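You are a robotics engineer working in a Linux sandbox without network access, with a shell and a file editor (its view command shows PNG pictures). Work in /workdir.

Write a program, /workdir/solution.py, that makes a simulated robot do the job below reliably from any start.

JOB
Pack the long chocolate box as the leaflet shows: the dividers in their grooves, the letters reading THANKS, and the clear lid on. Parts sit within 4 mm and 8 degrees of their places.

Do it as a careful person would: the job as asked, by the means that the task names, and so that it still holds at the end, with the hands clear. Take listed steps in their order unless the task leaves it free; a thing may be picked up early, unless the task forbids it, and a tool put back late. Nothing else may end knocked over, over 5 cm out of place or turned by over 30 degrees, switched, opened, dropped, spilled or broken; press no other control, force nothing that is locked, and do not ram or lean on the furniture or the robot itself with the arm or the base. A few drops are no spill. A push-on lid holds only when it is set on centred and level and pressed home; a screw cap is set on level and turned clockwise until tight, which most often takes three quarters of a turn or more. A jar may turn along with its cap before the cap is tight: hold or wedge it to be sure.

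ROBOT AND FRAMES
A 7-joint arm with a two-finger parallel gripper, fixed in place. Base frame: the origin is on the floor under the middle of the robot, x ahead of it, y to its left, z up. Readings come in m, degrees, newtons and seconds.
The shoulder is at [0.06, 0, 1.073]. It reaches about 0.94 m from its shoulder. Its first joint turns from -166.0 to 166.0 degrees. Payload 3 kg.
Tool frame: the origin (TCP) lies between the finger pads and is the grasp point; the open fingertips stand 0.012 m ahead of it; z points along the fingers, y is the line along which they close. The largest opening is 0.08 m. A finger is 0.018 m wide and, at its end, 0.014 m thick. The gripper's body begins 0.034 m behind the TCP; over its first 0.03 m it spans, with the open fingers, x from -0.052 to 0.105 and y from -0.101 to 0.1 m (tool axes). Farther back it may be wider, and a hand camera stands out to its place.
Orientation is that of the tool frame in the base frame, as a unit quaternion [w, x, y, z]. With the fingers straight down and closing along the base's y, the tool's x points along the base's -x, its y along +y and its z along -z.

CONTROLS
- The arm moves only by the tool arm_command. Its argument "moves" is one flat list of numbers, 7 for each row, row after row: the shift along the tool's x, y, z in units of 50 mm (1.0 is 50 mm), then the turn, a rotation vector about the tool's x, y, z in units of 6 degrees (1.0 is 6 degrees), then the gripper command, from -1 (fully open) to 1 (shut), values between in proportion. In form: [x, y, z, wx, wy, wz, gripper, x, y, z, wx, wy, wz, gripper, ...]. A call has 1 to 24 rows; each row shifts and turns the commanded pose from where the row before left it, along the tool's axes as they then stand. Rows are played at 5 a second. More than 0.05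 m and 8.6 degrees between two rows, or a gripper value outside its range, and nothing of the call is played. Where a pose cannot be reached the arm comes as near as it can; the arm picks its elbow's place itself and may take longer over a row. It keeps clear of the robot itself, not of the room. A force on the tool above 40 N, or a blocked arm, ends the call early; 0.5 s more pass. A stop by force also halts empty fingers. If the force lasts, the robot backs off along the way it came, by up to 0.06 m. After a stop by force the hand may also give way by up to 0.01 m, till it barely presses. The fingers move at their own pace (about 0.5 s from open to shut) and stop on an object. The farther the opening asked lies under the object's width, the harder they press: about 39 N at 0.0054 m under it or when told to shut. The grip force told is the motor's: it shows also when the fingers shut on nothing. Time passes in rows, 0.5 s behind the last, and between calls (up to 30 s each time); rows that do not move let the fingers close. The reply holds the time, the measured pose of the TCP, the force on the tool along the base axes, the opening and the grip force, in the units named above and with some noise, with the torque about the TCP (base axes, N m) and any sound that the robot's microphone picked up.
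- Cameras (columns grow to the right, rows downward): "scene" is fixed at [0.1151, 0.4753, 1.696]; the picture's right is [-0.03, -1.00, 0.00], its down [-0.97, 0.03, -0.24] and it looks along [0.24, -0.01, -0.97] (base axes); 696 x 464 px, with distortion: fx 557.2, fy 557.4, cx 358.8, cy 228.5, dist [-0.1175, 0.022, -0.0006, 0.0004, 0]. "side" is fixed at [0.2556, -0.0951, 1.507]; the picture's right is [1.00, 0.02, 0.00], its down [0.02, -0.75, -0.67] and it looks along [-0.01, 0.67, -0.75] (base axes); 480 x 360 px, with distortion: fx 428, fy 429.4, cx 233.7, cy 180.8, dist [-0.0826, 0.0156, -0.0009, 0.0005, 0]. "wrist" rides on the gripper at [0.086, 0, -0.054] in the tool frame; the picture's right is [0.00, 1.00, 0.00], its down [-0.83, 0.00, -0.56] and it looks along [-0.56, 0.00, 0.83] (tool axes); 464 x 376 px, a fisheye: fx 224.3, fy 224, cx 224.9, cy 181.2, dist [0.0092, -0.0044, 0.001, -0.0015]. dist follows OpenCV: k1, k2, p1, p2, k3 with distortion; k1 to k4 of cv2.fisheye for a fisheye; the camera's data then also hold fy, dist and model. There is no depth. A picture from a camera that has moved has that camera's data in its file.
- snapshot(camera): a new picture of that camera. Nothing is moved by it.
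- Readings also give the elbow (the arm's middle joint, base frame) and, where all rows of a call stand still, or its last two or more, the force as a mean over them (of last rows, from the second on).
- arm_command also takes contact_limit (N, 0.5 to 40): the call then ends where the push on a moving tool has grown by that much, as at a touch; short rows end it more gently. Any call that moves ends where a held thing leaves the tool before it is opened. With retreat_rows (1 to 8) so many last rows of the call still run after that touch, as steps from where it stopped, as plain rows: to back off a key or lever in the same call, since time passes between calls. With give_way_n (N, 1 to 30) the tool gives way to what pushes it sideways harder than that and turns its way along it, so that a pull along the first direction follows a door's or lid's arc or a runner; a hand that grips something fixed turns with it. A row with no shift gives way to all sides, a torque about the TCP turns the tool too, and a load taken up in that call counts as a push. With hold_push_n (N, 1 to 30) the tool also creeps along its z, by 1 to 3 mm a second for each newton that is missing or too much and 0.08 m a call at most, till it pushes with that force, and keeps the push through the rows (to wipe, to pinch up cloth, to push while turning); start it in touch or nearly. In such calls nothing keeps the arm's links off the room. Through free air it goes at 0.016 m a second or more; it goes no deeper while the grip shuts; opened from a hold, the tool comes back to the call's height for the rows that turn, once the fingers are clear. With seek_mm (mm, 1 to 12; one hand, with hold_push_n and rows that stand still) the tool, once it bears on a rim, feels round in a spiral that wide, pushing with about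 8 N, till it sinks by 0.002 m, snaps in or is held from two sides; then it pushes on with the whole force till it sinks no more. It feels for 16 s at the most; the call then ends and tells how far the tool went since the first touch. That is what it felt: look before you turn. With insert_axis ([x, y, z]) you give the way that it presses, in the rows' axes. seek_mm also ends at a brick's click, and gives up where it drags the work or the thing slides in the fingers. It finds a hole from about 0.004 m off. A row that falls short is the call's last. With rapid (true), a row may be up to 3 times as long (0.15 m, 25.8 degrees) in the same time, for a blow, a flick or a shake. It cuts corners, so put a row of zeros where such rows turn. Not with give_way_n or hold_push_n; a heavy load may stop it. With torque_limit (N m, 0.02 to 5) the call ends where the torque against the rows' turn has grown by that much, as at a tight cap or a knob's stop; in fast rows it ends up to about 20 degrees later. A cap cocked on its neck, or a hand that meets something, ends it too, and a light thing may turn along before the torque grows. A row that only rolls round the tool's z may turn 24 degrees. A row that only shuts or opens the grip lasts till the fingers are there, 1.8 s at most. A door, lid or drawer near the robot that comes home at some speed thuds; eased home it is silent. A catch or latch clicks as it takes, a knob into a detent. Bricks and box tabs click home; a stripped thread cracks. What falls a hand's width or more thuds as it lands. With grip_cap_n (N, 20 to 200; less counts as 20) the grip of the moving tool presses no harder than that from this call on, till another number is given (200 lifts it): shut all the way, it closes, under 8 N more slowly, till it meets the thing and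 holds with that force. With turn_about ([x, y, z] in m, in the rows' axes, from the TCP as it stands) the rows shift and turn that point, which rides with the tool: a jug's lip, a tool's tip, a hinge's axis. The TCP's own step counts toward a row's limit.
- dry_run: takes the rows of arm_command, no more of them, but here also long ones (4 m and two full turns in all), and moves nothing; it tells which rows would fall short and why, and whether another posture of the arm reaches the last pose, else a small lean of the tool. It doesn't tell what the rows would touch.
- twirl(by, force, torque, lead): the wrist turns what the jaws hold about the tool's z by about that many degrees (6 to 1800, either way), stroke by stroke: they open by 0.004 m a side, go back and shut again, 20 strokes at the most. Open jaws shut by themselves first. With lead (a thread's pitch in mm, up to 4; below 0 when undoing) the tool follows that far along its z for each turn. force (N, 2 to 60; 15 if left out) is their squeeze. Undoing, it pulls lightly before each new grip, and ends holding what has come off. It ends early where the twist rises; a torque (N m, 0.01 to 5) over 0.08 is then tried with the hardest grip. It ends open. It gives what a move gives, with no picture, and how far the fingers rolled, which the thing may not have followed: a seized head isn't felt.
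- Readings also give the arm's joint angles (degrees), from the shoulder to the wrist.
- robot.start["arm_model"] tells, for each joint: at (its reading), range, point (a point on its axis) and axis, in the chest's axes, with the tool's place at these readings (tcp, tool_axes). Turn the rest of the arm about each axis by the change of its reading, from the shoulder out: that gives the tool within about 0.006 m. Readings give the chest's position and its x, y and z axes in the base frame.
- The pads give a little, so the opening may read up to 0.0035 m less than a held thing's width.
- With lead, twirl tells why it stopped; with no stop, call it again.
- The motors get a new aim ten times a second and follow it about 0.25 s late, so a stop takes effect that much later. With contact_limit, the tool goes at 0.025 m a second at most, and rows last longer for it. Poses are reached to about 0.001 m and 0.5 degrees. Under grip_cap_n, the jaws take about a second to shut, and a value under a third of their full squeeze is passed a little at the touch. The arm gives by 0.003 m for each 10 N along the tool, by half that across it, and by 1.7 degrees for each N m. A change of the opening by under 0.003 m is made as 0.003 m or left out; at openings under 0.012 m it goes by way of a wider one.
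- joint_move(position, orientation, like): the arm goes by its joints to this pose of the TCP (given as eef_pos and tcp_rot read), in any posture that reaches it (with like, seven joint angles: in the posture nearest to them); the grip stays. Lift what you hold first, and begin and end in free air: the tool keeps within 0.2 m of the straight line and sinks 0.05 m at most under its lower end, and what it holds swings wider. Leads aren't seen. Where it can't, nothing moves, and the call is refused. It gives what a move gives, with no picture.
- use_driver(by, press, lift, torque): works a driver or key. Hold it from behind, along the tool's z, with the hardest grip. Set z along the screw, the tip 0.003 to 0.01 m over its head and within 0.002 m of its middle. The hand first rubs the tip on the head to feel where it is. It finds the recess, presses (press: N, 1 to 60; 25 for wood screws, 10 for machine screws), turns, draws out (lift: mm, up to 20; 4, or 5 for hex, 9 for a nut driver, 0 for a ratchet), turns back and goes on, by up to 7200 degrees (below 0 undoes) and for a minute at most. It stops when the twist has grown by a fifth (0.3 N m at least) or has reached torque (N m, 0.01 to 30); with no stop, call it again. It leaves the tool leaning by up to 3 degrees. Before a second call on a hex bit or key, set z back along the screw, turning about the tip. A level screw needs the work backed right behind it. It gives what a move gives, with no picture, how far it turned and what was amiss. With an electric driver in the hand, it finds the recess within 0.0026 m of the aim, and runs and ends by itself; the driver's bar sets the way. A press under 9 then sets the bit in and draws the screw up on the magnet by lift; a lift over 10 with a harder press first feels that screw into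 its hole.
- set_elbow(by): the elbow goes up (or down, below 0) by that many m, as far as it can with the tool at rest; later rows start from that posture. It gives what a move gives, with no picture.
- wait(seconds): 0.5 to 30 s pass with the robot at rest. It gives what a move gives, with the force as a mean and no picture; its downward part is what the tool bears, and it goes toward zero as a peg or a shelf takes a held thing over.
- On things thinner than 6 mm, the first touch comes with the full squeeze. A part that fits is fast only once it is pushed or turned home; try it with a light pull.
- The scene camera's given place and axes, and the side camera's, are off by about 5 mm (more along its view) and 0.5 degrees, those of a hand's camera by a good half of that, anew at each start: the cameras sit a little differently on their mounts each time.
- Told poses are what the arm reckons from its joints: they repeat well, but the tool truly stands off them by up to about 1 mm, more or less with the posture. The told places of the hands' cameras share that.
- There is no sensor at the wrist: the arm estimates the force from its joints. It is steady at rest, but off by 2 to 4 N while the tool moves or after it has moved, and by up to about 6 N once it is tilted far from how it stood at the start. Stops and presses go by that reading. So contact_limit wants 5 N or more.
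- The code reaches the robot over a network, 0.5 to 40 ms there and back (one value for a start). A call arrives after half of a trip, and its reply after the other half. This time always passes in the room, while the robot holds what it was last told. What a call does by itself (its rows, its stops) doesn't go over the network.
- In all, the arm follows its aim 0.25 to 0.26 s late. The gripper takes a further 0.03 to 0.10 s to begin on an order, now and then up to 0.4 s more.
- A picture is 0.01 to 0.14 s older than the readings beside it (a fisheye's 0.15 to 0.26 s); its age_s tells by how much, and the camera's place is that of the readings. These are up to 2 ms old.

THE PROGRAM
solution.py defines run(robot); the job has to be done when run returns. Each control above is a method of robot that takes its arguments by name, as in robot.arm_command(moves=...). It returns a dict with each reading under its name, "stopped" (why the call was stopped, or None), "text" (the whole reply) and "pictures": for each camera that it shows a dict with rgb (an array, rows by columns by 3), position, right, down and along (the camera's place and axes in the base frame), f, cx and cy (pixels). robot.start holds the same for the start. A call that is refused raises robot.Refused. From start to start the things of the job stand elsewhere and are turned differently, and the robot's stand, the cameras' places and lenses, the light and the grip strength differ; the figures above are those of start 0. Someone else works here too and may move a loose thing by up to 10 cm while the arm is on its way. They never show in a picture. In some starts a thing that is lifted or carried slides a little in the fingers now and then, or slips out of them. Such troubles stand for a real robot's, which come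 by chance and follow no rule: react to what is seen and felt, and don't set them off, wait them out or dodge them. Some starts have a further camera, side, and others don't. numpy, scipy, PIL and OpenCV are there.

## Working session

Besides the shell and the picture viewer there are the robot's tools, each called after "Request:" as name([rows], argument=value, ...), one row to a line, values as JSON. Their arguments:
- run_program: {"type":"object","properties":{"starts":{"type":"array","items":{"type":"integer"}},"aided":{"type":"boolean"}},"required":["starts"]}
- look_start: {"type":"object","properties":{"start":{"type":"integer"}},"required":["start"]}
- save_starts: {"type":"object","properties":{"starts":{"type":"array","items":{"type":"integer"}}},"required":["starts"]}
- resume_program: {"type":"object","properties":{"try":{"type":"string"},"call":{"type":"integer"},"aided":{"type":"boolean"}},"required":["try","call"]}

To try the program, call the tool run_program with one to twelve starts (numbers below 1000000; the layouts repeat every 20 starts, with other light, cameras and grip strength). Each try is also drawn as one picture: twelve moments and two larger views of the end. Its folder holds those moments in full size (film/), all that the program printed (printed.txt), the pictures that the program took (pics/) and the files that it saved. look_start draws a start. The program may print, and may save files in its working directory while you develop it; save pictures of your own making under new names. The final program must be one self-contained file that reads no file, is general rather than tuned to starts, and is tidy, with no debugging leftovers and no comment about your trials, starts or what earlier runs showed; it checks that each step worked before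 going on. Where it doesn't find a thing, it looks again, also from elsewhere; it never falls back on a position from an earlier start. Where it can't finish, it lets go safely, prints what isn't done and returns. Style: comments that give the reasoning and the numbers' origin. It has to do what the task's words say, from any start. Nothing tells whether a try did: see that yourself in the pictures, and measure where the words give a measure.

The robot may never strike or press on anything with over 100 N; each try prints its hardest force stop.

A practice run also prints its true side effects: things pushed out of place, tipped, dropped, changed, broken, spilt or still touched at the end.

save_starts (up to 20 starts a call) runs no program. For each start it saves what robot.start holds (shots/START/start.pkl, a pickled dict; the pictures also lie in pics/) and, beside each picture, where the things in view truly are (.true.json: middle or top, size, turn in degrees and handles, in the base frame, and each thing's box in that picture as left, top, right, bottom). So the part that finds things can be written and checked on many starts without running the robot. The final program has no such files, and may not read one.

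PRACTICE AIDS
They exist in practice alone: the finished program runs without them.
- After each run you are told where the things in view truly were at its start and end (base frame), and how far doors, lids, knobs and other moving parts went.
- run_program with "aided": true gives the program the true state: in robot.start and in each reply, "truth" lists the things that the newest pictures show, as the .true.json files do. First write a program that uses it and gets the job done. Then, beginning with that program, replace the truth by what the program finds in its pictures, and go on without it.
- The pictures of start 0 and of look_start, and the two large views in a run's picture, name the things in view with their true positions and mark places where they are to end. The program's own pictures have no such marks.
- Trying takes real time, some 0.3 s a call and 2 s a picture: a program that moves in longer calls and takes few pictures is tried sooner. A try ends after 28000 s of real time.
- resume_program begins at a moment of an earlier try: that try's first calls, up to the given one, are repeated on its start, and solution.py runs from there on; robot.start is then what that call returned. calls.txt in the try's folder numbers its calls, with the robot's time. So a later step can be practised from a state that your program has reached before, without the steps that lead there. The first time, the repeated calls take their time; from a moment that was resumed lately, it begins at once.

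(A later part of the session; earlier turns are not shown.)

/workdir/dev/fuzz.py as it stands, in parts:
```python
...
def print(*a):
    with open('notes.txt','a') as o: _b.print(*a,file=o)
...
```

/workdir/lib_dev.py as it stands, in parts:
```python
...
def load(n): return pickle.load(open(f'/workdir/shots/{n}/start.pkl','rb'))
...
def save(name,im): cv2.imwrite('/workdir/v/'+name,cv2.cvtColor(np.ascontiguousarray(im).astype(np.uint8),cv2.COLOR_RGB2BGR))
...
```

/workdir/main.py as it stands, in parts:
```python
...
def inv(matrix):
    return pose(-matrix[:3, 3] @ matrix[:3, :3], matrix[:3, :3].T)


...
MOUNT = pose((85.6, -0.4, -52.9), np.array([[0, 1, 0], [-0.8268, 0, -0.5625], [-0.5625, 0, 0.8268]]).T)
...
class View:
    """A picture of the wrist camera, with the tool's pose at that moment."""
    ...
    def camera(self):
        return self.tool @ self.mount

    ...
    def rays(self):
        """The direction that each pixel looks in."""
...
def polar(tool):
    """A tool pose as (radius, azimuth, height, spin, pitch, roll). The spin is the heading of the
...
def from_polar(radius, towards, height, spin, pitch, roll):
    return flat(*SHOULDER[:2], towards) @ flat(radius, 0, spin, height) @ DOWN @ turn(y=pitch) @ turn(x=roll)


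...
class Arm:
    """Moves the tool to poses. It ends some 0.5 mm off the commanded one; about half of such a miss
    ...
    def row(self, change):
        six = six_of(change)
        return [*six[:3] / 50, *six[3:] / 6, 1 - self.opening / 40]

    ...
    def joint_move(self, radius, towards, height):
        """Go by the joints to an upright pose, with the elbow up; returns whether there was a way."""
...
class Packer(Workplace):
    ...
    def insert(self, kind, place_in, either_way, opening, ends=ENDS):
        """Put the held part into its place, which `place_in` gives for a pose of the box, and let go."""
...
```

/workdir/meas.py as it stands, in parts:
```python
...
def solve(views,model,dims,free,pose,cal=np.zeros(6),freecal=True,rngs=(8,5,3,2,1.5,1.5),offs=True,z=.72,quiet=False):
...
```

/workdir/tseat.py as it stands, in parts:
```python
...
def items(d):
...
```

View /workdir/runs/059_start262/film.png

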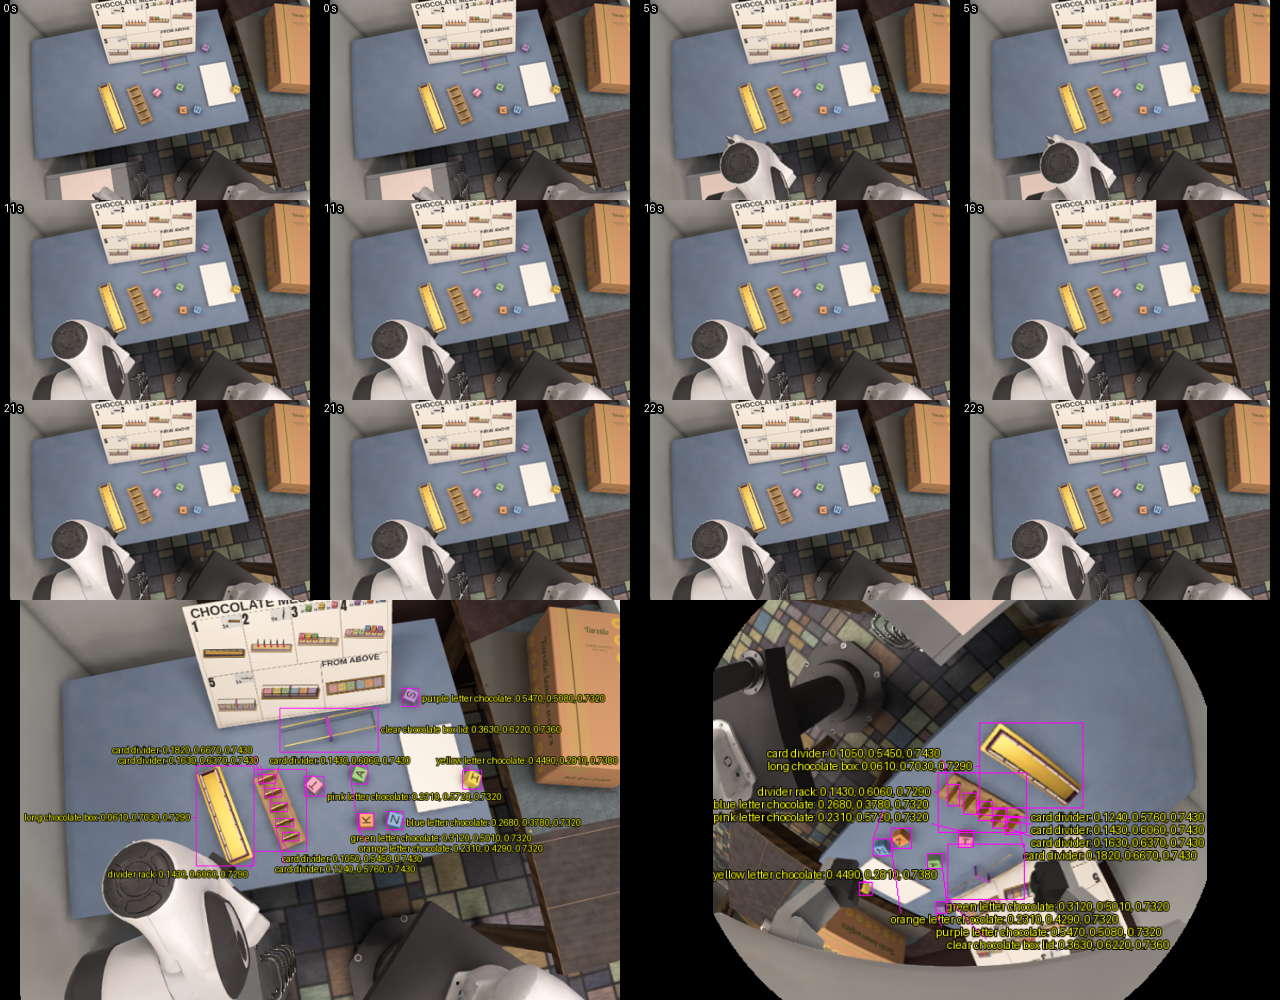

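View /workdir/runs/059_start371/film.png

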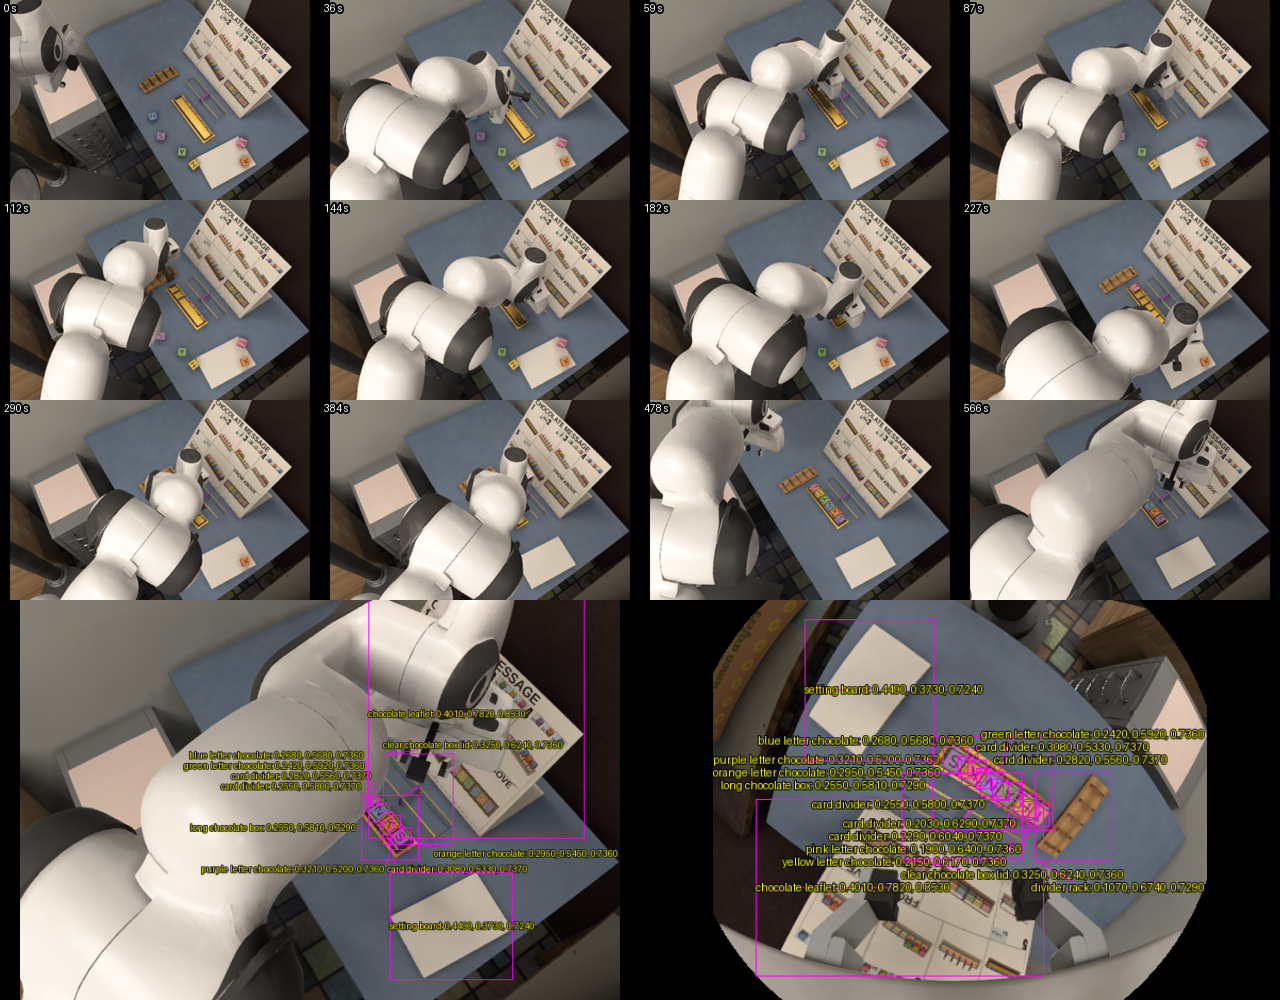

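```bash
cd /workdir && cat tst.py; cat tfk.py; ls shots | tr '\n' ' '; python - <<'E'
import pickle,numpy as np
for s in (2,22,42,302,422,371,376,0):
    try: d=pickle.load(open(f'shots/{s}/start.pkl','rb'))
    except Exception as e: print(s,e); continue
    print(s,d['eef_pos'],d['joint angles'],d['elbow'],{k:np.round(v['position'],3).tolist() for k,v in d['pictures'].items()})
print(d.keys()); print(d['text'][:1500])
E
```

```text
import pickle,glob,numpy as np
from main import *
np.set_printoptions(suppress=True,linewidth=200)
for f in sorted(glob.glob('shots/*/start.pkl'),key=lambda f:(int(f.split('/')[1])%20,int(f.split('/')[1]))):
    s=pickle.load(open(f,'rb'))
    class R: start=s
    w=Workplace(R)
    print(f.split('/')[1],np.round(s['joint angles']).astype(int),polar(w.arm.tool)[:4].round().astype(int),round(azimuth(w.centre)))
from rp import *
A=load(4)['arm_model']
def fk(q):
    T=np.eye(4)
    for p,a,d in zip(A['point'],A['axis'],np.subtract(q,A['at'])):
        p=np.array(p)*1e3; T=T@shift(*p)@turn(*np.array(a)/np.linalg.norm(a)*d)@shift(*-p)
    return shift(z=353)@T@pose(np.array(A['tcp'])*1e3,np.array(A['tool_axes']).T)
if __name__=='__main__':
    a=np.array([66.1, 32.7, -37.8, 125.9, -142.7, -32.9, 104.4]); b=np.array([36.2, -24.5, 0.8, 147.1, 0.3, 57.5, -0.2])
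    for s in np.linspace(0,1,11):
        T=fk(a+(b-a)*s); pts=np.vstack([apply(T,HAND),apply(T,finger_points(80))])
        print(polar(T).round(),pts[:,2].min().round(),np.linalg.norm(pts[:,:2]-SHOULDER[:2],axis=1).max().round())
0 1 10 11 12 13 14 15 16 17 18 19 2 20 21 22 23 24 25 26 262 27 28 29 3 30 302 305 309 31 311 312 314 315 316 32 322 325 329 33 331 332 334 335 336 34 342 345 349 35 351 352 354 355 356 36 362 365 369 37 371 372 374 375 376 38 382 39 392 395 4 40 402 41 42 422 43 44 442 45 46 462 47 48 482 49 5 50 51 52 53 54 55 56 57 58 59 6 7 8 9 2 [0.4063, 0.2652, 0.9604] [35.6, -9.3, 1.9, 147.4, 0.4, 41.9, 37.1] [0.0829, 0.02, 1.3981] {'scene': [-0.094, 0.358, 1.678], 'wrist': [0.321, 0.265, 1.013], 'side': [0.761, 0.589, 1.534]}
22 [0.1692, 0.378, 1.0593] [72.9, -26.4, 1.0, 147.3, 0.4, 59.2, 73.4] [0.0389, -0.063, 1.393] {'scene': [-0.058, 0.543, 1.696], 'wrist': [0.084, 0.377, 1.112], 'side': [0.556, -0.114, 1.401]}
42 [-0.1641, 0.3484, 0.9738] [14.2, 42.6, 109.1, 147.1, -47.5, 60.1, -202.1] [0.229, 0.1229, 1.324] {'scene': [-0.02, 0.442, 1.747], 'wrist': [-0.25, 0.348, 1.027], 'side': [0.418, -0.581, 1.52]}
302 [-0.1657, 0.3756, 1.0381] [50.8, -40.4, 64.1, 139.3, 39.3, 66.8, 90.4] [-0.109, -0.09, 1.3369] {'scene': [0.13, 0.289, 1.748], 'wrist': [-0.251, 0.375, 1.091], 'side': [0.159, -0.292, 1.338]}
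422 [-0.1569, 0.459, 1.0517] [82.8, -6.5, 31.8, 128.0, 4.0, 57.6, 112.3] [0.0211, 0.0389, 1.3948] {'scene': [0.09, 0.205, 1.698], 'wrist': [-0.243, 0.458, 1.104], 'side': [0.608, -0.438, 1.575]}
371 [-0.1376, 0.4653, 1.0146] [83.6, -3.8, 29.2, 131.3, 2.3, 52.0, 111.2] [0.026, 0.055, 1.3931] {'scene': [0.276, 0.107, 1.681], 'wrist': [-0.223, 0.465, 1.067], 'side': [0.228, -0.521, 1.62]}
376 [0.4282, -0.2851, 0.9955] [34.0, -24.0, -70.2, 138.7, -28.5, 53.4, -16.6] [0.018, -0.1221, 1.373] {'scene': [0.254, 0.267, 2.014], 'wrist': [0.342, -0.285, 1.048], 'side': [-0.3, -0.574, 1.308]}
0 [0.0258, 0.4103, 1.0411] [65.4, -24.4, 28.2, 145.7, 13.5, 56.9, 84.0] [-0.0019, -0.042, 1.3909] {'scene': [0.115, 0.475, 1.696], 'wrist': [-0.06, 0.41, 1.094], 'side': [0.256, -0.095, 1.507]}
dict_keys(['stopped', 'text', 'time_s', 'eef_pos', 'tcp_rot', 'force', 'moment', 'grip_width', 'gripper_force', 'joint angles', 'elbow', 'chest position', 'chest axes', 'pictures', 'arm_model'])
time_s: 0.0
eef_pos: [0.0258, 0.4103, 1.0411]
tcp_rot: [0.0, 0.0, 1.0, 0.0]
force: [0.0, 0.0, 0.0]
moment: [0.0, 0.0, 0.0]
grip_width: 0.08
gripper_force: 0.0
joint angles: [65.4, -24.4, 28.2, 145.7, 13.5, 56.9, 84.0]
elbow: [-0.0019, -0.042, 1.3909]
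chest position: [0.0, 0.0002, 1.073]
chest axes: [[1.0, 0.0, 0.0], [0.0, 1.0, 0.0], [0.0, 0.0, 1.0]]
```

Request:
look_start(start=262)

```text
time_s: 0.0
eef_pos: [-0.1579, 0.372, 1.0519]
tcp_rot: [0.0, -0.001, 1.0, 0.0]
force: [0.0, 0.0, 0.0]
moment: [0.0, 0.0, 0.0]
grip_width: 0.08
gripper_force: 0.1
joint angles: [53.2, -40.4, 60.4, 139.4, 37.4, 68.3, 90.7]
elbow: [-0.1019, -0.096, 1.34]
chest position: [-0.0001, 0.0, 1.0729]
chest axes: [[1.0, 0.0004, 0.0], [-0.0004, 1.0, 0.0], [0.0, 0.0, 1.0]]
pictures: runs/060_start262/pics/000_scene.png, runs/060_start262/pics/000_wrist.png, runs/060_start262/pics/000_side.png
```

```bash
cd /workdir && python - <<'E'
from PIL import Image
import json
ims=[Image.open(f'shots/262/pics/000_{n}.png').convert('RGB') for n in ('scene','side','wrist')]
ims+= [Image.open(f'shots/302/pics/000_{n}.png').convert('RGB') for n in ('side','wrist')]+[Image.open(f'shots/42/pics/000_side.png').convert('RGB')]
W=Image.new('RGB',(1640,850))
x=0
for i in ims[:3]: W.paste(i,(x,0)); x+=i.width
x=0
for i in ims[3:]: W.paste(i,(x,470)); x+=i.width
W.save('/tmp/a.png')
for n in ('scene','side'): print(json.load(open(f'shots/262/pics/000_{n}.json'))['position'])
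E
```

```text
[0.0156, 0.3879, 1.7432]
[0.1632, -0.2445, 1.8931]
```

View /tmp/a.png

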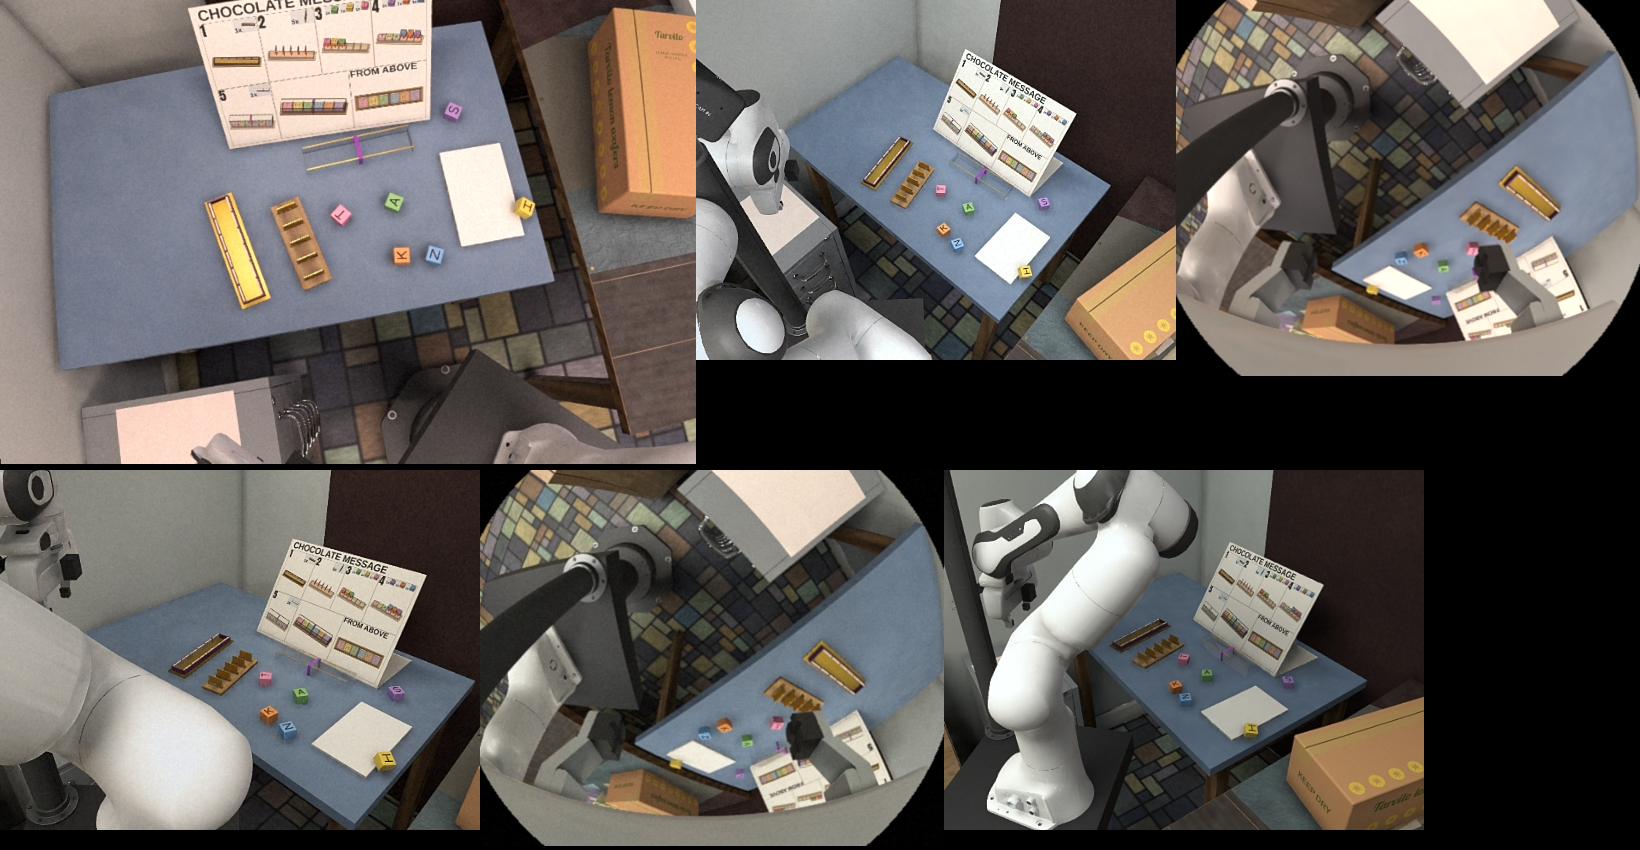

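```bash
cd /workdir && sed -n 1,174p src/a_geometry.py | head -120; grep -n "class View" -A60 src/b_vision.py | head -90; python tst.py | awk '{print}' | head -120
```

```text
"""Pack the chocolate box: five dividers, the letters THANKS, the clear lid.

Everything is measured with the wrist camera. A survey from above finds the parts by colour; close
up, models of their edges are fitted to the pictures. The box is measured again from right above
each place, in the same picture as the held part, so that the arm's own errors cancel.

Lengths are mm and angles degrees. Poses are 4 x 4 matrices in the base frame, with z counted from
the table top. The parts' sizes were measured on close pictures of them.
"""
import copy
from contextlib import suppress
from functools import lru_cache, partial
from itertools import chain, islice, product

import cv2
import numpy as np
from scipy import ndimage
from scipy.optimize import least_squares
from scipy.spatial import ConvexHull
from scipy.spatial.transform import Rotation


class Trouble(Exception):
    """A step did not go as planned; the message says how."""


class Slipped(Trouble):
    """The held part has left the fingers."""


class NoWay(Trouble):
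    """None of the poses asked for can be got to."""


class Missing(Trouble):
    """A part is not where it was last seen."""

    def __init__(self, name):
        super().__init__(f'the {name} is not to be seen')
        self.name = name


# ---------------------------------------------------------------------------------------- poses

TABLE_HEIGHT = 720.0    # nominal; every close fit measures the height of its part again
SHOULDER = np.array([60.0, 0.0, 1073.0 - TABLE_HEIGHT])


def pose(position=(0, 0, 0), axes=np.eye(3)):
    matrix = np.eye(4)
    matrix[:3, :3], matrix[:3, 3] = axes, position
    return matrix


def shift(x=0.0, y=0.0, z=0.0):
    return pose((x, y, z))


def turn(x=0.0, y=0.0, z=0.0):
    """The turn by a rotation vector."""
    return pose(axes=cv2.Rodrigues(np.radians([x, y, z]))[0])


def step(six):
    """The pose of a shift and a rotation vector, given as six numbers."""
    return shift(*six[:3]) @ turn(*six[3:])


def six_of(matrix):
    return np.r_[matrix[:3, 3], Rotation.from_matrix(matrix[:3, :3]).as_rotvec(degrees=True)]


def inv(matrix):
    return pose(-matrix[:3, 3] @ matrix[:3, :3], matrix[:3, :3].T)


def apply(matrix, points):
    return np.asarray(points, float) @ matrix[:3, :3].T + matrix[:3, 3]


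def poses(positions, rotations):
    matrices = np.tile(np.eye(4), (len(positions), 1, 1))
    matrices[:, :3, 3], matrices[:, :3, :3] = positions, rotations.as_matrix()
    return matrices


def apply_each(matrices, points):
    return matrices[:, None, :3, 3] + points @ matrices[:, :3, :3].transpose(0, 2, 1)


def flat(x, y, heading, z=0.0):
    """The pose of something that stands level."""
    return shift(x, y, z) @ turn(z=heading)


def heading_of(matrix):
    return np.degrees(np.arctan2(matrix[1, 0], matrix[0, 0]))


def tilt_of(matrix):
    return np.degrees(np.arccos(np.clip(matrix[2, 2], -1, 1)))


def levelled(matrix):
    return flat(matrix[0, 3], matrix[1, 3], heading_of(matrix), matrix[2, 3])


def raised(matrix, height):
    return shift(z=height) @ matrix


def wrap(angle):
    return (angle + 180) % 360 - 180


def distance(a, b):
    return np.linalg.norm(a[:3, 3] - b[:3, 3])


def azimuth(point):
28:class View:
29-    """A picture of the wrist camera, with the tool's pose at that moment."""
30-
31-    def __init__(self, picture, opening, mount, gain):
32-        axes = np.column_stack([picture[name] for name in ('right', 'down', 'along')])
33-        told = pose(np.multiply(picture['position'], 1000) - (0, 0, TABLE_HEIGHT),
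34-                    Rotation.from_matrix(axes).as_matrix())
35-        self.tool = told @ inv(MOUNT)
36-        self.mount = mount
37-        self.picture = picture
38-        self.hand = [block.moved(self.tool) for block in hand_blocks(opening)]
39-        self.balance(gain)
40-
41-    def balance(self, gain):
42-        self.rgb = (self.picture['rgb'] * gain).astype(np.float32)
43-        logs = np.log(cv2.GaussianBlur(self.rgb, (0, 0), 0.7) + 4)
44-        self.hue = logs[..., [0, 2]] - logs[..., [1]]
45-        self.channels = {}
46-
47-    @property
48-    def camera(self):
49-        return self.tool @ self.mount
50-
51-    def project(self, points, camera=None):
52-        """Pixels of points, by the fisheye model."""
53-        local = apply(inv(self.camera if camera is None else camera), points)
54-        off_axis = np.hypot(local[..., 0], local[..., 1]) + 1e-9
55-        angle = np.arctan2(off_axis, local[..., 2])
56-        lens = self.picture
57-        scale = angle * np.polyval([*lens['dist'][::-1], 1], angle ** 2) / off_axis
58-        return local[..., :2] * scale[..., None] * (lens['f'], lens['fy']) + (lens['cx'], lens['cy'])
59-
60-    def rays(self):
61-        """The direction that each pixel looks in."""
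62-        lens, angles = self.picture, np.linspace(0, 1.5, 200)
63-        rows, columns = np.indices(self.rgb.shape[:2])
64-        plane = np.dstack([(columns - lens['cx']) / lens['f'], (rows - lens['cy']) / lens['fy']])
65-        radius = np.linalg.norm(plane, axis=-1, keepdims=True) + 1e-9
66-        angle = np.interp(radius, angles * np.polyval([*lens['dist'][::-1], 1], angles ** 2), angles)
67-        return np.dstack([plane / radius * np.sin(angle), np.cos(angle)]) @ self.camera[:3, :3].T
68-
69-    def sees(self, points, blocks=()):
70-        """Which points are in the picture, and hidden neither by the hand nor by the blocks."""
71-        pixels = self.project(points)
72-        size = np.array(self.rgb.shape[1::-1])
73-        seen = ((pixels > 4) & (pixels < size - 5)).all(-1)
74-        seen &= np.linalg.norm(pixels - size / 2, axis=-1) < 225      # the lens's round field
75-        for block in [*self.hand, *blocks]:
76-            seen[seen] = ~block.hides(points[seen], self.camera[:3, 3])
77-        return seen
78-
79-    def channel(self, name):
80-        """A grey picture: a mix of the colours, or for a letter how far (in percent) the hue has
81-        gone from that of the table or board towards the letter's."""
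82-        if name not in self.channels:
83-            if name in MIXES:
84-                image = self.rgb @ np.float32(MIXES[name])
85-            else:
86-                ways = [np.subtract(HUES[name], HUES[ground]) for ground in ('table', 'white')]
87-                offset = self.hue - HUES[name]
88-                image = 100 + 100 * np.min([offset @ way / (way @ way) for way in ways], 0)
0 [ 65 -24  28 146  14  57  84] [412  95 321  85] 58
20 [ 68 -18  19 145   7  52  82] [429  87 299  93] 72
40 [ 65 -23   1 151   1  53  66] [394  66 302 114] 66
1 [ 72  -8   0 144   0  44  73] [452  73 253 107] 61
21 [ 21 -14   0 145   0  49  21] [437  21 282 159] 60
41 [ 74  -5   1 126   0  60  75] [514  75 345 105] 60
2 [ 36  -9   2 147   0  42  37] [436  37 240 143] 71
22 [ 73 -26   1 147   0  59  73] [393  74 339 106] 77
42 [  14   43  109  147  -48   60 -202] [414 123 254  57] 73
262 [ 53 -40  60 139  37  68  91] [431 120 332  60] 73
302 [ 51 -40  64 139  39  67  90] [438 121 318  59] 78
322 [ 48 -16   0 140   0  56  48] [443  48 325 132] 78
342 [ 68 -21   1 156   1  45  68] [382  69 257 111] 71
362 [ 70 -11  18 150   5  41  84] [425  87 238  93] 78
382 [ 71 -21   1 155   1  46  72] [385  72 263 108] 76
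402 [ 45  -8   0 130   0  58  45] [494  45 338 135] 74
422 [ 83  -6  32 128   4  58 112] [508 115 332  65] 78
442 [ 89   5   0 122   0  53  89] [553  89 286  91] 75
462 [ 71 -28  30 145  15  60  90] [406 103 339  78] 73
482 [ 75 -19   2 150   0  49  75] [408  76 284 104] 79
3 [ 13 -17   0 146   0  51  13] [426  13 297 167] 25
23 [ 66  -4   0 125   0  59  66] [520  66 340 114] 16
43 [ 50  -2   0 127   0  55  51] [520  51 314 129] 11
4 [ 55 -17   1 153   0  44  56] [401  57 256 123] 12
24 [-21 -41 -10 157  -8  64 -26] [326 -32 345 212] 14
44 [  3 -16 -15 144  -5  52  -8] [435 -12 303 192] 15
5 [-66  -6  -2 138   0  48 -69] [479 -69 272 249] -39
25 [  9 -15   0 151   0  44   9] [412   9 254 171] -38
45 [  8 -13   0 148   0  45   8] [426   8 259 172] -38
305 [-65   0  -1 127   0  52 -65] [527 -65 291 245] -39
325 [-57   1   0 136   0  44 -57] [499 -57 241 237] -36
345 [-67 -27  -1 148  -1  59 -68] [389 -69 336 249] -35
365 [  2 -32   1 156   1  56   2] [353   3 312 177] -39
6 [ 69 -13   1 145   0  48  69] [439  69 278 111] 22
26 [  6 -13 -19 150  -6  43  -8] [420 -13 246 193] 21
46 [ 64 -10   0 136   0  54  64] [471  64 313 116] 14
7 [ 65 -12   1 135   0  56  65] [471  65 327 115] 60
27 [ 64 -22  39 149  18  50  90] [413 103 276  77] 61
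47 [ 89   8  -1 125   0  46  88] [550  88 239  92] 58
8 [ 47  -7   0 138   0  49  47] [475  47 278 133] 11
28 [  6 -20 -32 144 -13  54 -17] [431 -27 305 207] 8
48 [  8 -11 -20 149  -6  41  -7] [426 -12 236 192] 12
9 [ 71 -20   1 152   1  48  72] [400  72 276 108] 67
29 [ 28 -17   1 144   0  53  29] [432  30 306 150] 66
49 [ 28 -14   0 146   0  48  28] [432  29 276 151] 70
309 [ 87   3   0 122   0  55  86] [551  87 306  93] 63
329 [ 59  -4   2 130   0  54  61] [505  61 309 119] 67
349 [ 60 -10  33 147   8  42  86] [440  92 237  88] 62
369 [ 74 -19   0 150   0  49  74] [407  74 284 106] 68
10 [ 56 -16  36 138  11  56  84] [459  93 319  87] 50
30 [ 69  -8   0 142   0  45  70] [458  69 259 110] 55
50 [ 63 -26  41 153  22  50  86] [392 102 267  78] 48
11 [ 73 -10   1 146   0  44  74] [439  74 253 106] 78
31 [ 59 -18  45 149  18  45  90] [420 104 248  77] 67
51 [ 52 -14   0 136   0  58  52] [459  52 342 127] 80
311 [ 21 -25   0 158   0  47  21] [365  21 264 159] 73
331 [ 72 -22  32 153  16  47  91] [395 103 259  77] 70
351 [ 51  -7  47 140   7  44  93] [472  98 249  82] 73
371 [ 84  -4  29 131   2  52 111] [506 113 295  67] 80
12 [ 66 -19  20 140   7  58  81] [439  87 338  93] 72
32 [ 62  -6   2 130   0  56  63] [501  64 326 116] 70
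52 [ 54  -1   0 127   0  54  55] [523  55 304 125] 67
312 [ 55  -1   0 128   0  53  55] [523  55 297 125] 67
332 [ 44 -14   1 144   0  50  45] [441  45 290 135] 69
352 [ 33 -11   0 147   0  44  33] [434  33 255 147] 65
372 [ 77  -1   1 129   0  52  78] [517  78 294 102] 75
392 [112 -13   3 148   1  45 114] [426 114 260  66] 68
13 [ 34 -10   0 148   0  42  34] [434  34 241 146] 65
33 [ 46   4   1 132   0  44  47] [517  47 239 133] 59
53 [ 45  -6   1 130   0  57  46] [502  46 327 134] 57
14 [ 85  -2   1 130   0  51  86] [513  86 288  94] 65
34 [ 72  -7  13 137   2  50  84] [478  86 287  94] 64
54 [ 32 -16  68 129  17  58  91] [504 103 320  76] 66
314 [ 38 -18   2 140   1  58  39] [438  40 338 140] 61
334 [ 36 -11   0 147   0  44  36] [436  36 256 144] 67
354 [ 72 -21  17 156   8  45  82] [384  88 257  92] 62
374 [ 70 -17  18 147   7  50  83] [423  88 285  92] 65
15 [ 23 -14   0 147   0  47  23] [429  23 273 157] 67
35 [ 78 -25  28 144  13  59  96] [415 107 332  73] 68
55 [ 39 -22  59 140  24  54  81] [454  99 291  81] 68
315 [ 22 -18   0 143   0  55  22] [429  22 318 158] 62
335 [ 86   3   0 128   0  49  86] [532  86 269  94] 64
355 [ 58  -3   0 124   0  59  58] [525  58 339 122] 67
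375 [ 47   2   1 131   0  46  48] [517  48 253 132] 59
395 [ 61 -29  39 151  22  54  83] [390 100 292  80] 58
16 [ 14 -20 -46 145 -18  50 -18] [434 -32 279 212] -33
36 [-73   2   0 125   0  53 -73] [536 -73 293 253] -35
56 [-51  -5  -2 137   0  48 -53] [483 -53 273 233] -30
316 [ 20 -25 -52 141 -23  57 -16] [441 -34 307 214] -28
336 [ 10 -11 -19 149  -6  42  -4] [426  -8 238 189] -37
356 [  0 -10  -1 147   0  43  -1] [438  -1 247 181] -40
376 [ 34 -24 -70 139 -28  53 -17] [466 -38 276 218] -39
17 [ 55 -20  46 148  19  48  86] [423 101 264  80] 57
37 [ 60 -25  41 156  23  45  82] [381  99 242  81] 53
57 [ 17 -11   1 149   0  42  18] [428  19 240 161] 52
18 [ 42 -10   0 145   0  45  42] [442  42 259 138] 67
38 [ 70  -8   0 139   0  50  70] [469  70 284 110] 64
58 [ 76 -30   0 149   0  60  76] [379  76 342 104] 69
19 [ 69 -22   1 147   1  56  70] [407  70 321 109] 15
39 [  1  -2   1 137   0  45   2] [490   2 254 178] 18
59 [ 28 -17   1 144   0  53  29] [432  30 305 150] 15
```

```bash
cd /workdir && cat > /tmp/m.py <<'E'
import pickle,sys; sys.path.insert(0,'/workdir')
from main import *
np.set_printoptions(suppress=True,linewidth=200,precision=1)
for s,px in ((262,(112,103)),(302,(106,99))):
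    d=pickle.load(open(f'shots/{s}/start.pkl','rb'))
    v=View(d['pictures']['wrist'],80,MOUNT,1)
    r=v.rays()[px[1],px[0]]; e=v.camera[:3,3]
    print(s,e+r*(20-e[2])/r[2])
print(d['arm_model'])
# which side pictures see the top of the mast
import glob
for f in glob.glob('shots/*/start.pkl'):
    d=pickle.load(open(f,'rb'))
    for n in ('side','scene'):
        p=d['pictures'].get(n)
        if p is None: continue
        zs=[]
        for z in np.arange(0.8,2.0,0.05):
            q=np.array([-0.1,0.17,z])-p['position']
            x,y,w=q@p['right'],q@p['down'],q@p['along']
            if w>0.05 and 0<p['cx']+p['f']*x/w<p['rgb'].shape[1] and 0<p['cy']+p['f']*y/w<p['rgb'].shape[0]: zs.append(z)
        if zs and max(zs)>1.25: print(f,n,min(zs).round(2),max(zs).round(2))
E
python /tmp/m.py
```

```text
262 [-163.1  172.5   20. ]
302 [-181.7  172.9   20. ]
{'at': [50.77, -40.36, 64.1, 139.25, 39.32, 66.83, 90.37], 'range': [[-164.0, 164.0], [-99.0, 99.0], [-164.0, 164.0], [6.0, 174.0], [-164.0, 164.0], [-33.0, 179.0], [-209.0, 119.0]], 'point': [[0.06, 0.0, 0.0], [0.06, 0.0, 0.0], [-0.0694, -0.1585, 0.2408], [-0.1095, -0.0903, 0.2641], [-0.1647, 0.2875, 0.1721], [-0.1647, 0.2875, 0.1721], [-0.1654, 0.3756, 0.0651]], 'axis': [[0.0, 0.0, 1.0], [-0.7746, 0.6325, 0.0], [-0.4095, -0.5016, 0.762], [-0.7719, -0.2547, -0.5825], [-0.0071, 0.9197, -0.3927], [-1.0, -0.0076, 0.0003], [-0.0003, 0.0008, -1.0]], 'slides': [False, False, False, False, False, False, False], 'tcp': [-0.1654, 0.3757, -0.0349], 'tool_axes': [[-1.0, -0.0012, 0.0003], [-0.0012, 1.0, 0.0008], [-0.0003, 0.0008, -1.0]]}
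shots/3/start.pkl scene 0.8 1.4
shots/54/start.pkl side 0.8 1.25
shots/42/start.pkl side 0.8 1.35
shots/442/start.pkl side 0.8 1.25
shots/365/start.pkl scene 0.8 1.35
shots/371/start.pkl side 0.8 1.25
shots/462/start.pkl side 0.8 1.25
shots/422/start.pkl side 0.8 1.35
shots/395/start.pkl scene 0.8 1.45
shots/14/start.pkl scene 0.8 1.3
shots/262/start.pkl side 0.8 1.5
shots/49/start.pkl scene 0.8 1.3
shots/51/start.pkl scene 0.8 1.25
shots/362/start.pkl side 0.8 1.65
shots/355/start.pkl side 0.8 1.4
shots/329/start.pkl scene 0.8 1.35
shots/52/start.pkl scene 0.8 1.3
shots/349/start.pkl scene 0.8 1.3
shots/31/start.pkl side 0.8 1.35
shots/20/start.pkl side 0.8 1.3
shots/376/start.pkl scene 1.2 1.3
shots/342/start.pkl scene 0.8 1.35
shots/15/start.pkl side 0.8 1.45
shots/58/start.pkl side 0.8 1.35
shots/392/start.pkl scene 0.8 1.35
shots/312/start.pkl scene 0.8 1.25
shots/34/start.pkl side 0.8 1.6
```

```bash
cd /workdir && python - <<'E'
from PIL import Image, ImageDraw
import json
L=[(362,'side'),(34,'side'),(15,'side'),(355,'side'),(422,'side'),(262,'side')]
W=Image.new('RGB',(1440,720))
for k,(s,n) in enumerate(L):
    i=Image.open(f'shots/{s}/pics/000_{n}.png').convert('RGB'); ImageDraw.Draw(i).text((5,5),str(s),fill=(255,0,0)); W.paste(i,(k%3*480,k//3*360))
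    print(s,json.load(open(f'shots/{s}/pics/000_{n}.json'))['position'])
W.save('/tmp/a.png')
E
```

```text
362 [0.4026, -0.5877, 2.0755]
34 [0.365, -0.607, 2.0388]
15 [-0.5492, 0.444, 1.7516]
355 [-0.5001, 0.5065, 1.7924]
422 [0.6081, -0.4382, 1.5751]
262 [0.1632, -0.2445, 1.8931]
```

View /tmp/a.png

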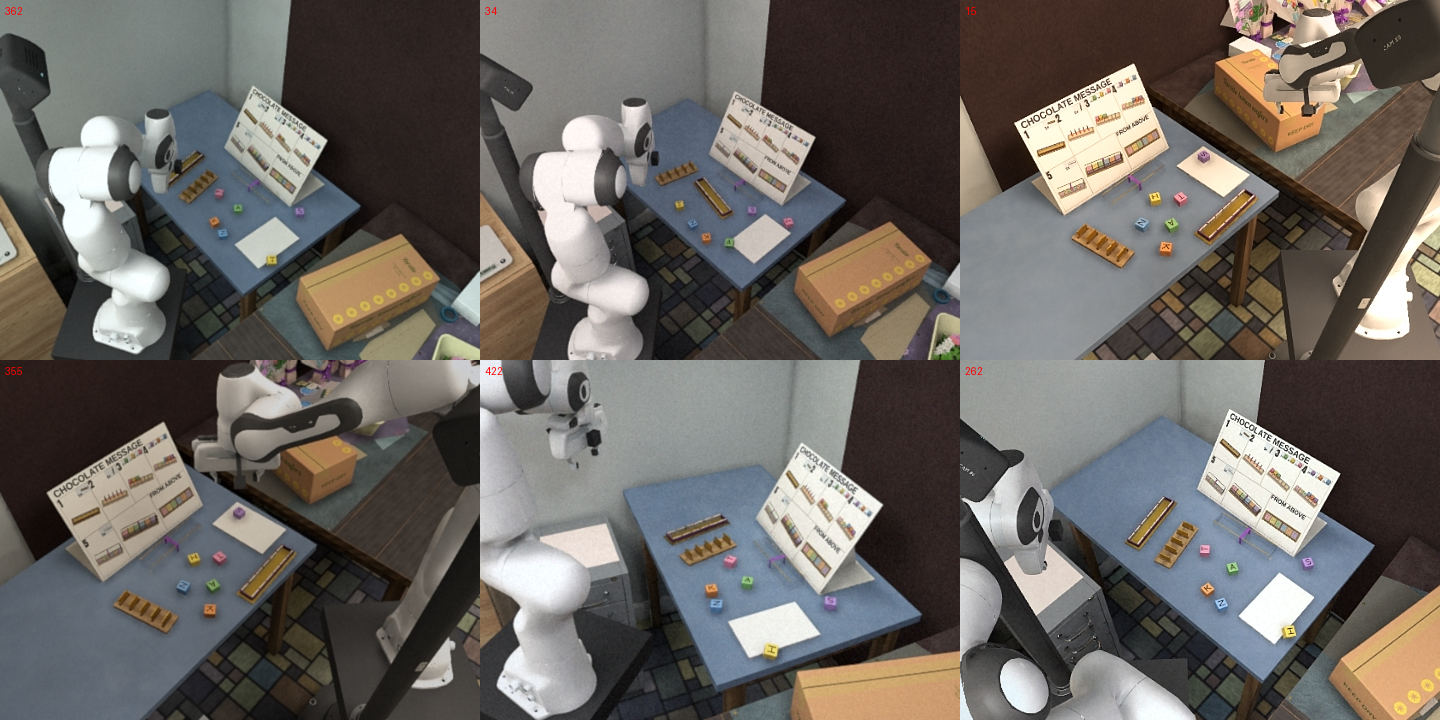

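```bash
cd /workdir && cat > /tmp/m.py <<'E'
import pickle,sys; sys.path.insert(0,'/workdir')
from main import *
np.set_printoptions(suppress=True,linewidth=200,precision=3)
def ray(s,n,px):
    d=pickle.load(open(f'shots/{s}/start.pkl','rb')); p=d['pictures'][n]
    if n=='wrist':
        v=View(p,80,MOUNT,1); return np.array(p['position']),v.rays()[px[1],px[0]]
    K=np.array([[p['f'],0,p['cx']],[0,p['fy'],p['cy']],[0,0,1]])
    x,y=cv2.undistortPoints(np.float32([[px]]),K,np.array(p['dist']))[0,0]
    r=x*np.array(p['right'])+y*np.array(p['down'])+p['along']; return np.array(p['position']),r/np.linalg.norm(r)
def tri(*rs):
    A=sum(np.eye(3)-np.outer(r,r) for e,r in rs); b=sum((np.eye(3)-np.outer(r,r))@e for e,r in rs); x=np.linalg.solve(A,b)
    return x,[np.linalg.norm(np.cross(x-e,r)).round(3) for e,r in rs]
b,_=tri(ray(262,'side',(100,330)),ray(262,'wrist',(112,103))); print(b,_)
print(tri(ray(302,'side',(50,330)),ray(302,'wrist',(106,99))))
def at(rr,z): e,r=rr; return e+r*(z-e[2])/r[2]
print('34 base',at(ray(34,'side',(82,298)),0.76))
print('42 base',at(ray(42,'side',(45,262)),0.76))
for px in ((15,100),(30,130),(0,60),(55,105)):
    e,r=ray(262,'side',px); t=((b-e)[:2]@r[:2])/(r[:2]@r[:2]); print(px,e+t*r)
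print(tri(ray(34,'side',(25,80)),ray(15,'side',(440,45))))
print(tri(ray(362,'side',(25,70)),ray(15,'side',(440,45))))
E
python /tmp/m.py; python - <<'E'
from PIL import Image
W=Image.new('RGB',(1920,720))
for k,s in enumerate((262,302)): W.paste(Image.open(f'/workdir/shots/{s}/pics/000_side.png').resize((960,720),Image.LANCZOS),(960*k,0))
W.save('/tmp/a.png')
E
```

```text
[-0.165  0.158  0.72 ] [np.float64(0.008), np.float64(0.008)]
(array([-0.179,  0.177,  0.743]), [np.float64(0.004), np.float64(0.004)])
34 base [-0.148  0.136  0.76 ]
42 base [-0.179  0.133  0.76 ]
(15, 100) [-0.103  0.195  1.493]
(30, 130) [-0.103  0.195  1.437]
(0, 60) [-0.098  0.197  1.556]
(55, 105) [-0.06   0.209  1.469]
(array([-0.119,  0.229,  1.513]), [np.float64(0.002), np.float64(0.002)])
(array([-0.146,  0.228,  1.516]), [np.float64(0.017), np.float64(0.017)])
```

View /tmp/a.png

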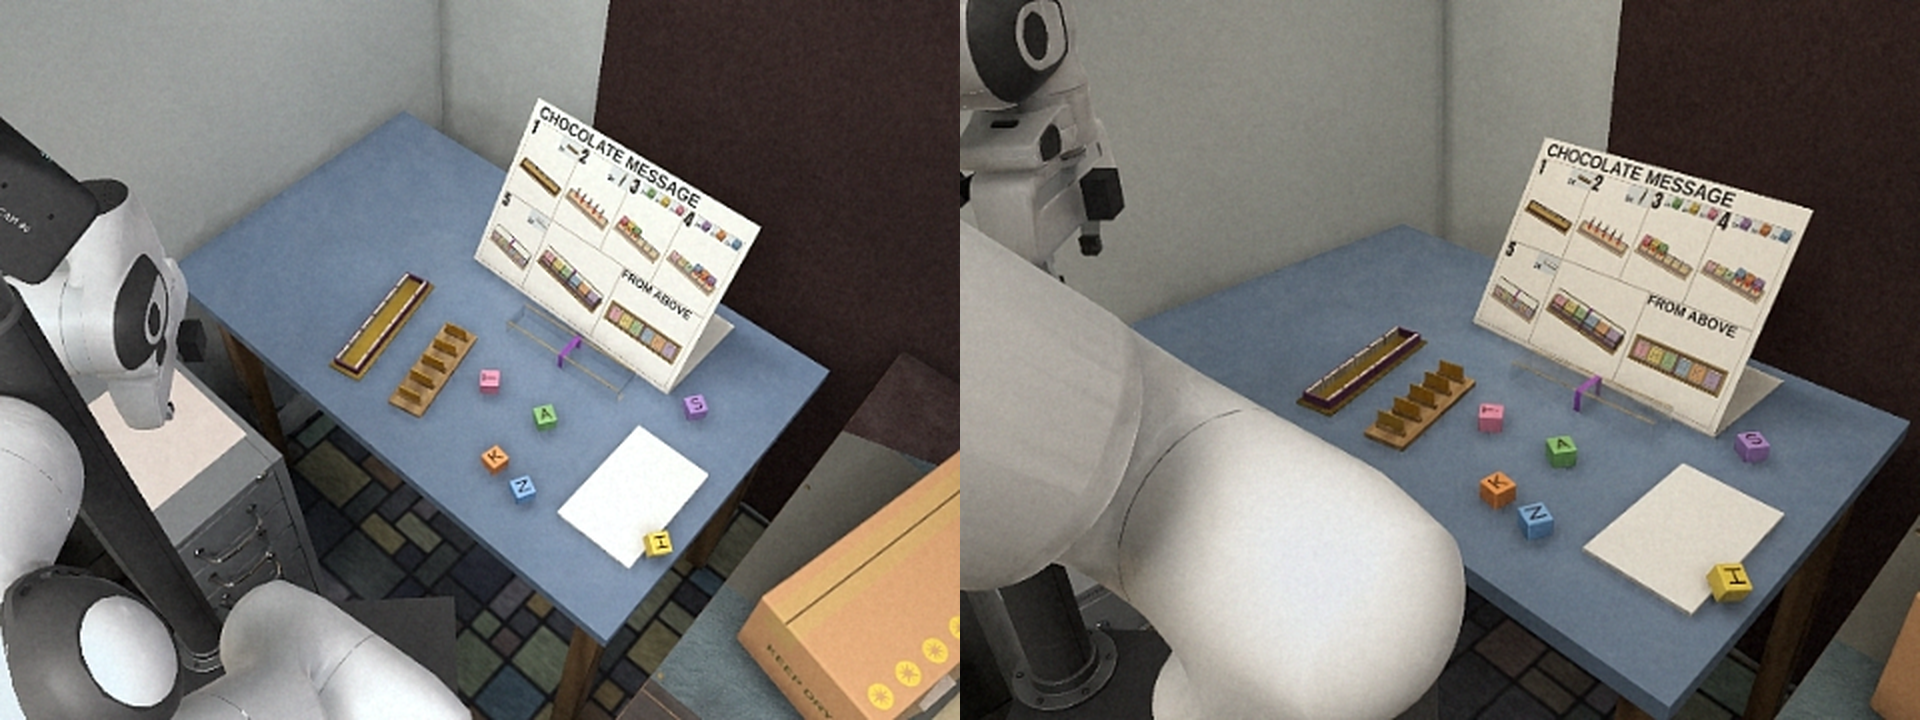

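```bash
cd /workdir && python build.py && cat build.py && cat >> solution.py <<'E'

def line(corners):
    way=[]
    for a,b in zip(corners,corners[1:]):
        a,b=np.array(a,float),np.array(b,float)
        way+=[from_polar(*(a+(b-a)*(i+1)/4)) for i in range(4)]
    return way
def run(robot):
    arm=Arm(robot)
    s=polar(arm.tool); print(s)
    try: robot.joint_move(position=[0.2,0.38,1.1],orientation=[0,0,1,0])
    except robot.Refused as e: print(e)
    for az,r1,h1 in ((175,400,400),(190,380,400),(160,420,400),(175,400,550)):
      for r2,h2,p2 in ((250,1080,90),(250,1000,75),(220,900,45),(150,850,20),(300,1000,90),(200,1050,90)):
        c=[s,(r1,az,h1,120,0,0),(r2,az,h2,180,p2,0),(r2,60,h2,180,p2,0),(400,60,400,180,0,0),(450,20,330,180,0,0)]
        goals=line(c)
        rows = [arm.row(inv(a) @ b) for a, b in zip([arm.tool, *goals], goals)]
        try: t=robot.dry_run(moves=[float(x) for row in rows for x in row])['text']
        except robot.Refused as e: t=str(e)
        print((az,r1,h1),(r2,h2,p2),t[:210])
E
python - <<'E'
import sys; sys.path.insert(0,'/workdir')
from main import *
print(from_polar(250,0,1000,180,90,0).round(2)); print(from_polar(250,0,1000,180,30,0).round(2))
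E
```

```text
import glob,sys
src=''.join(open(f).read() for f in sorted(glob.glob('/workdir/src/[a-y]_*.py')))
open('/workdir/main.py','w').write(src.rstrip()+'\n')
extra=''.join('\n\n'+open(f'/workdir/dev/{n}.py').read() for n in sys.argv[1:])
if len(sys.argv)>1 or 'def run(' in src: open('/workdir/solution.py','w').write(src.rstrip()+'\n'+extra)
[[  -0.    0.   -1.  310.]
 [  -0.    1.    0.    0.]
 [   1.    0.   -0. 1000.]
 [   0.    0.    0.    1.]]
[[-8.7e-01  0.0e+00 -5.0e-01  3.1e+02]
 [ 0.0e+00  1.0e+00  0.0e+00  0.0e+00]
 [ 5.0e-01  0.0e+00 -8.7e-01  1.0e+03]
 [ 0.0e+00  0.0e+00  0.0e+00  1.0e+00]]
```

```bash
cd /workdir && sed -i 's/180,p2,0/180,-p2,0/g' solution.py
```

```text
(no output)
```

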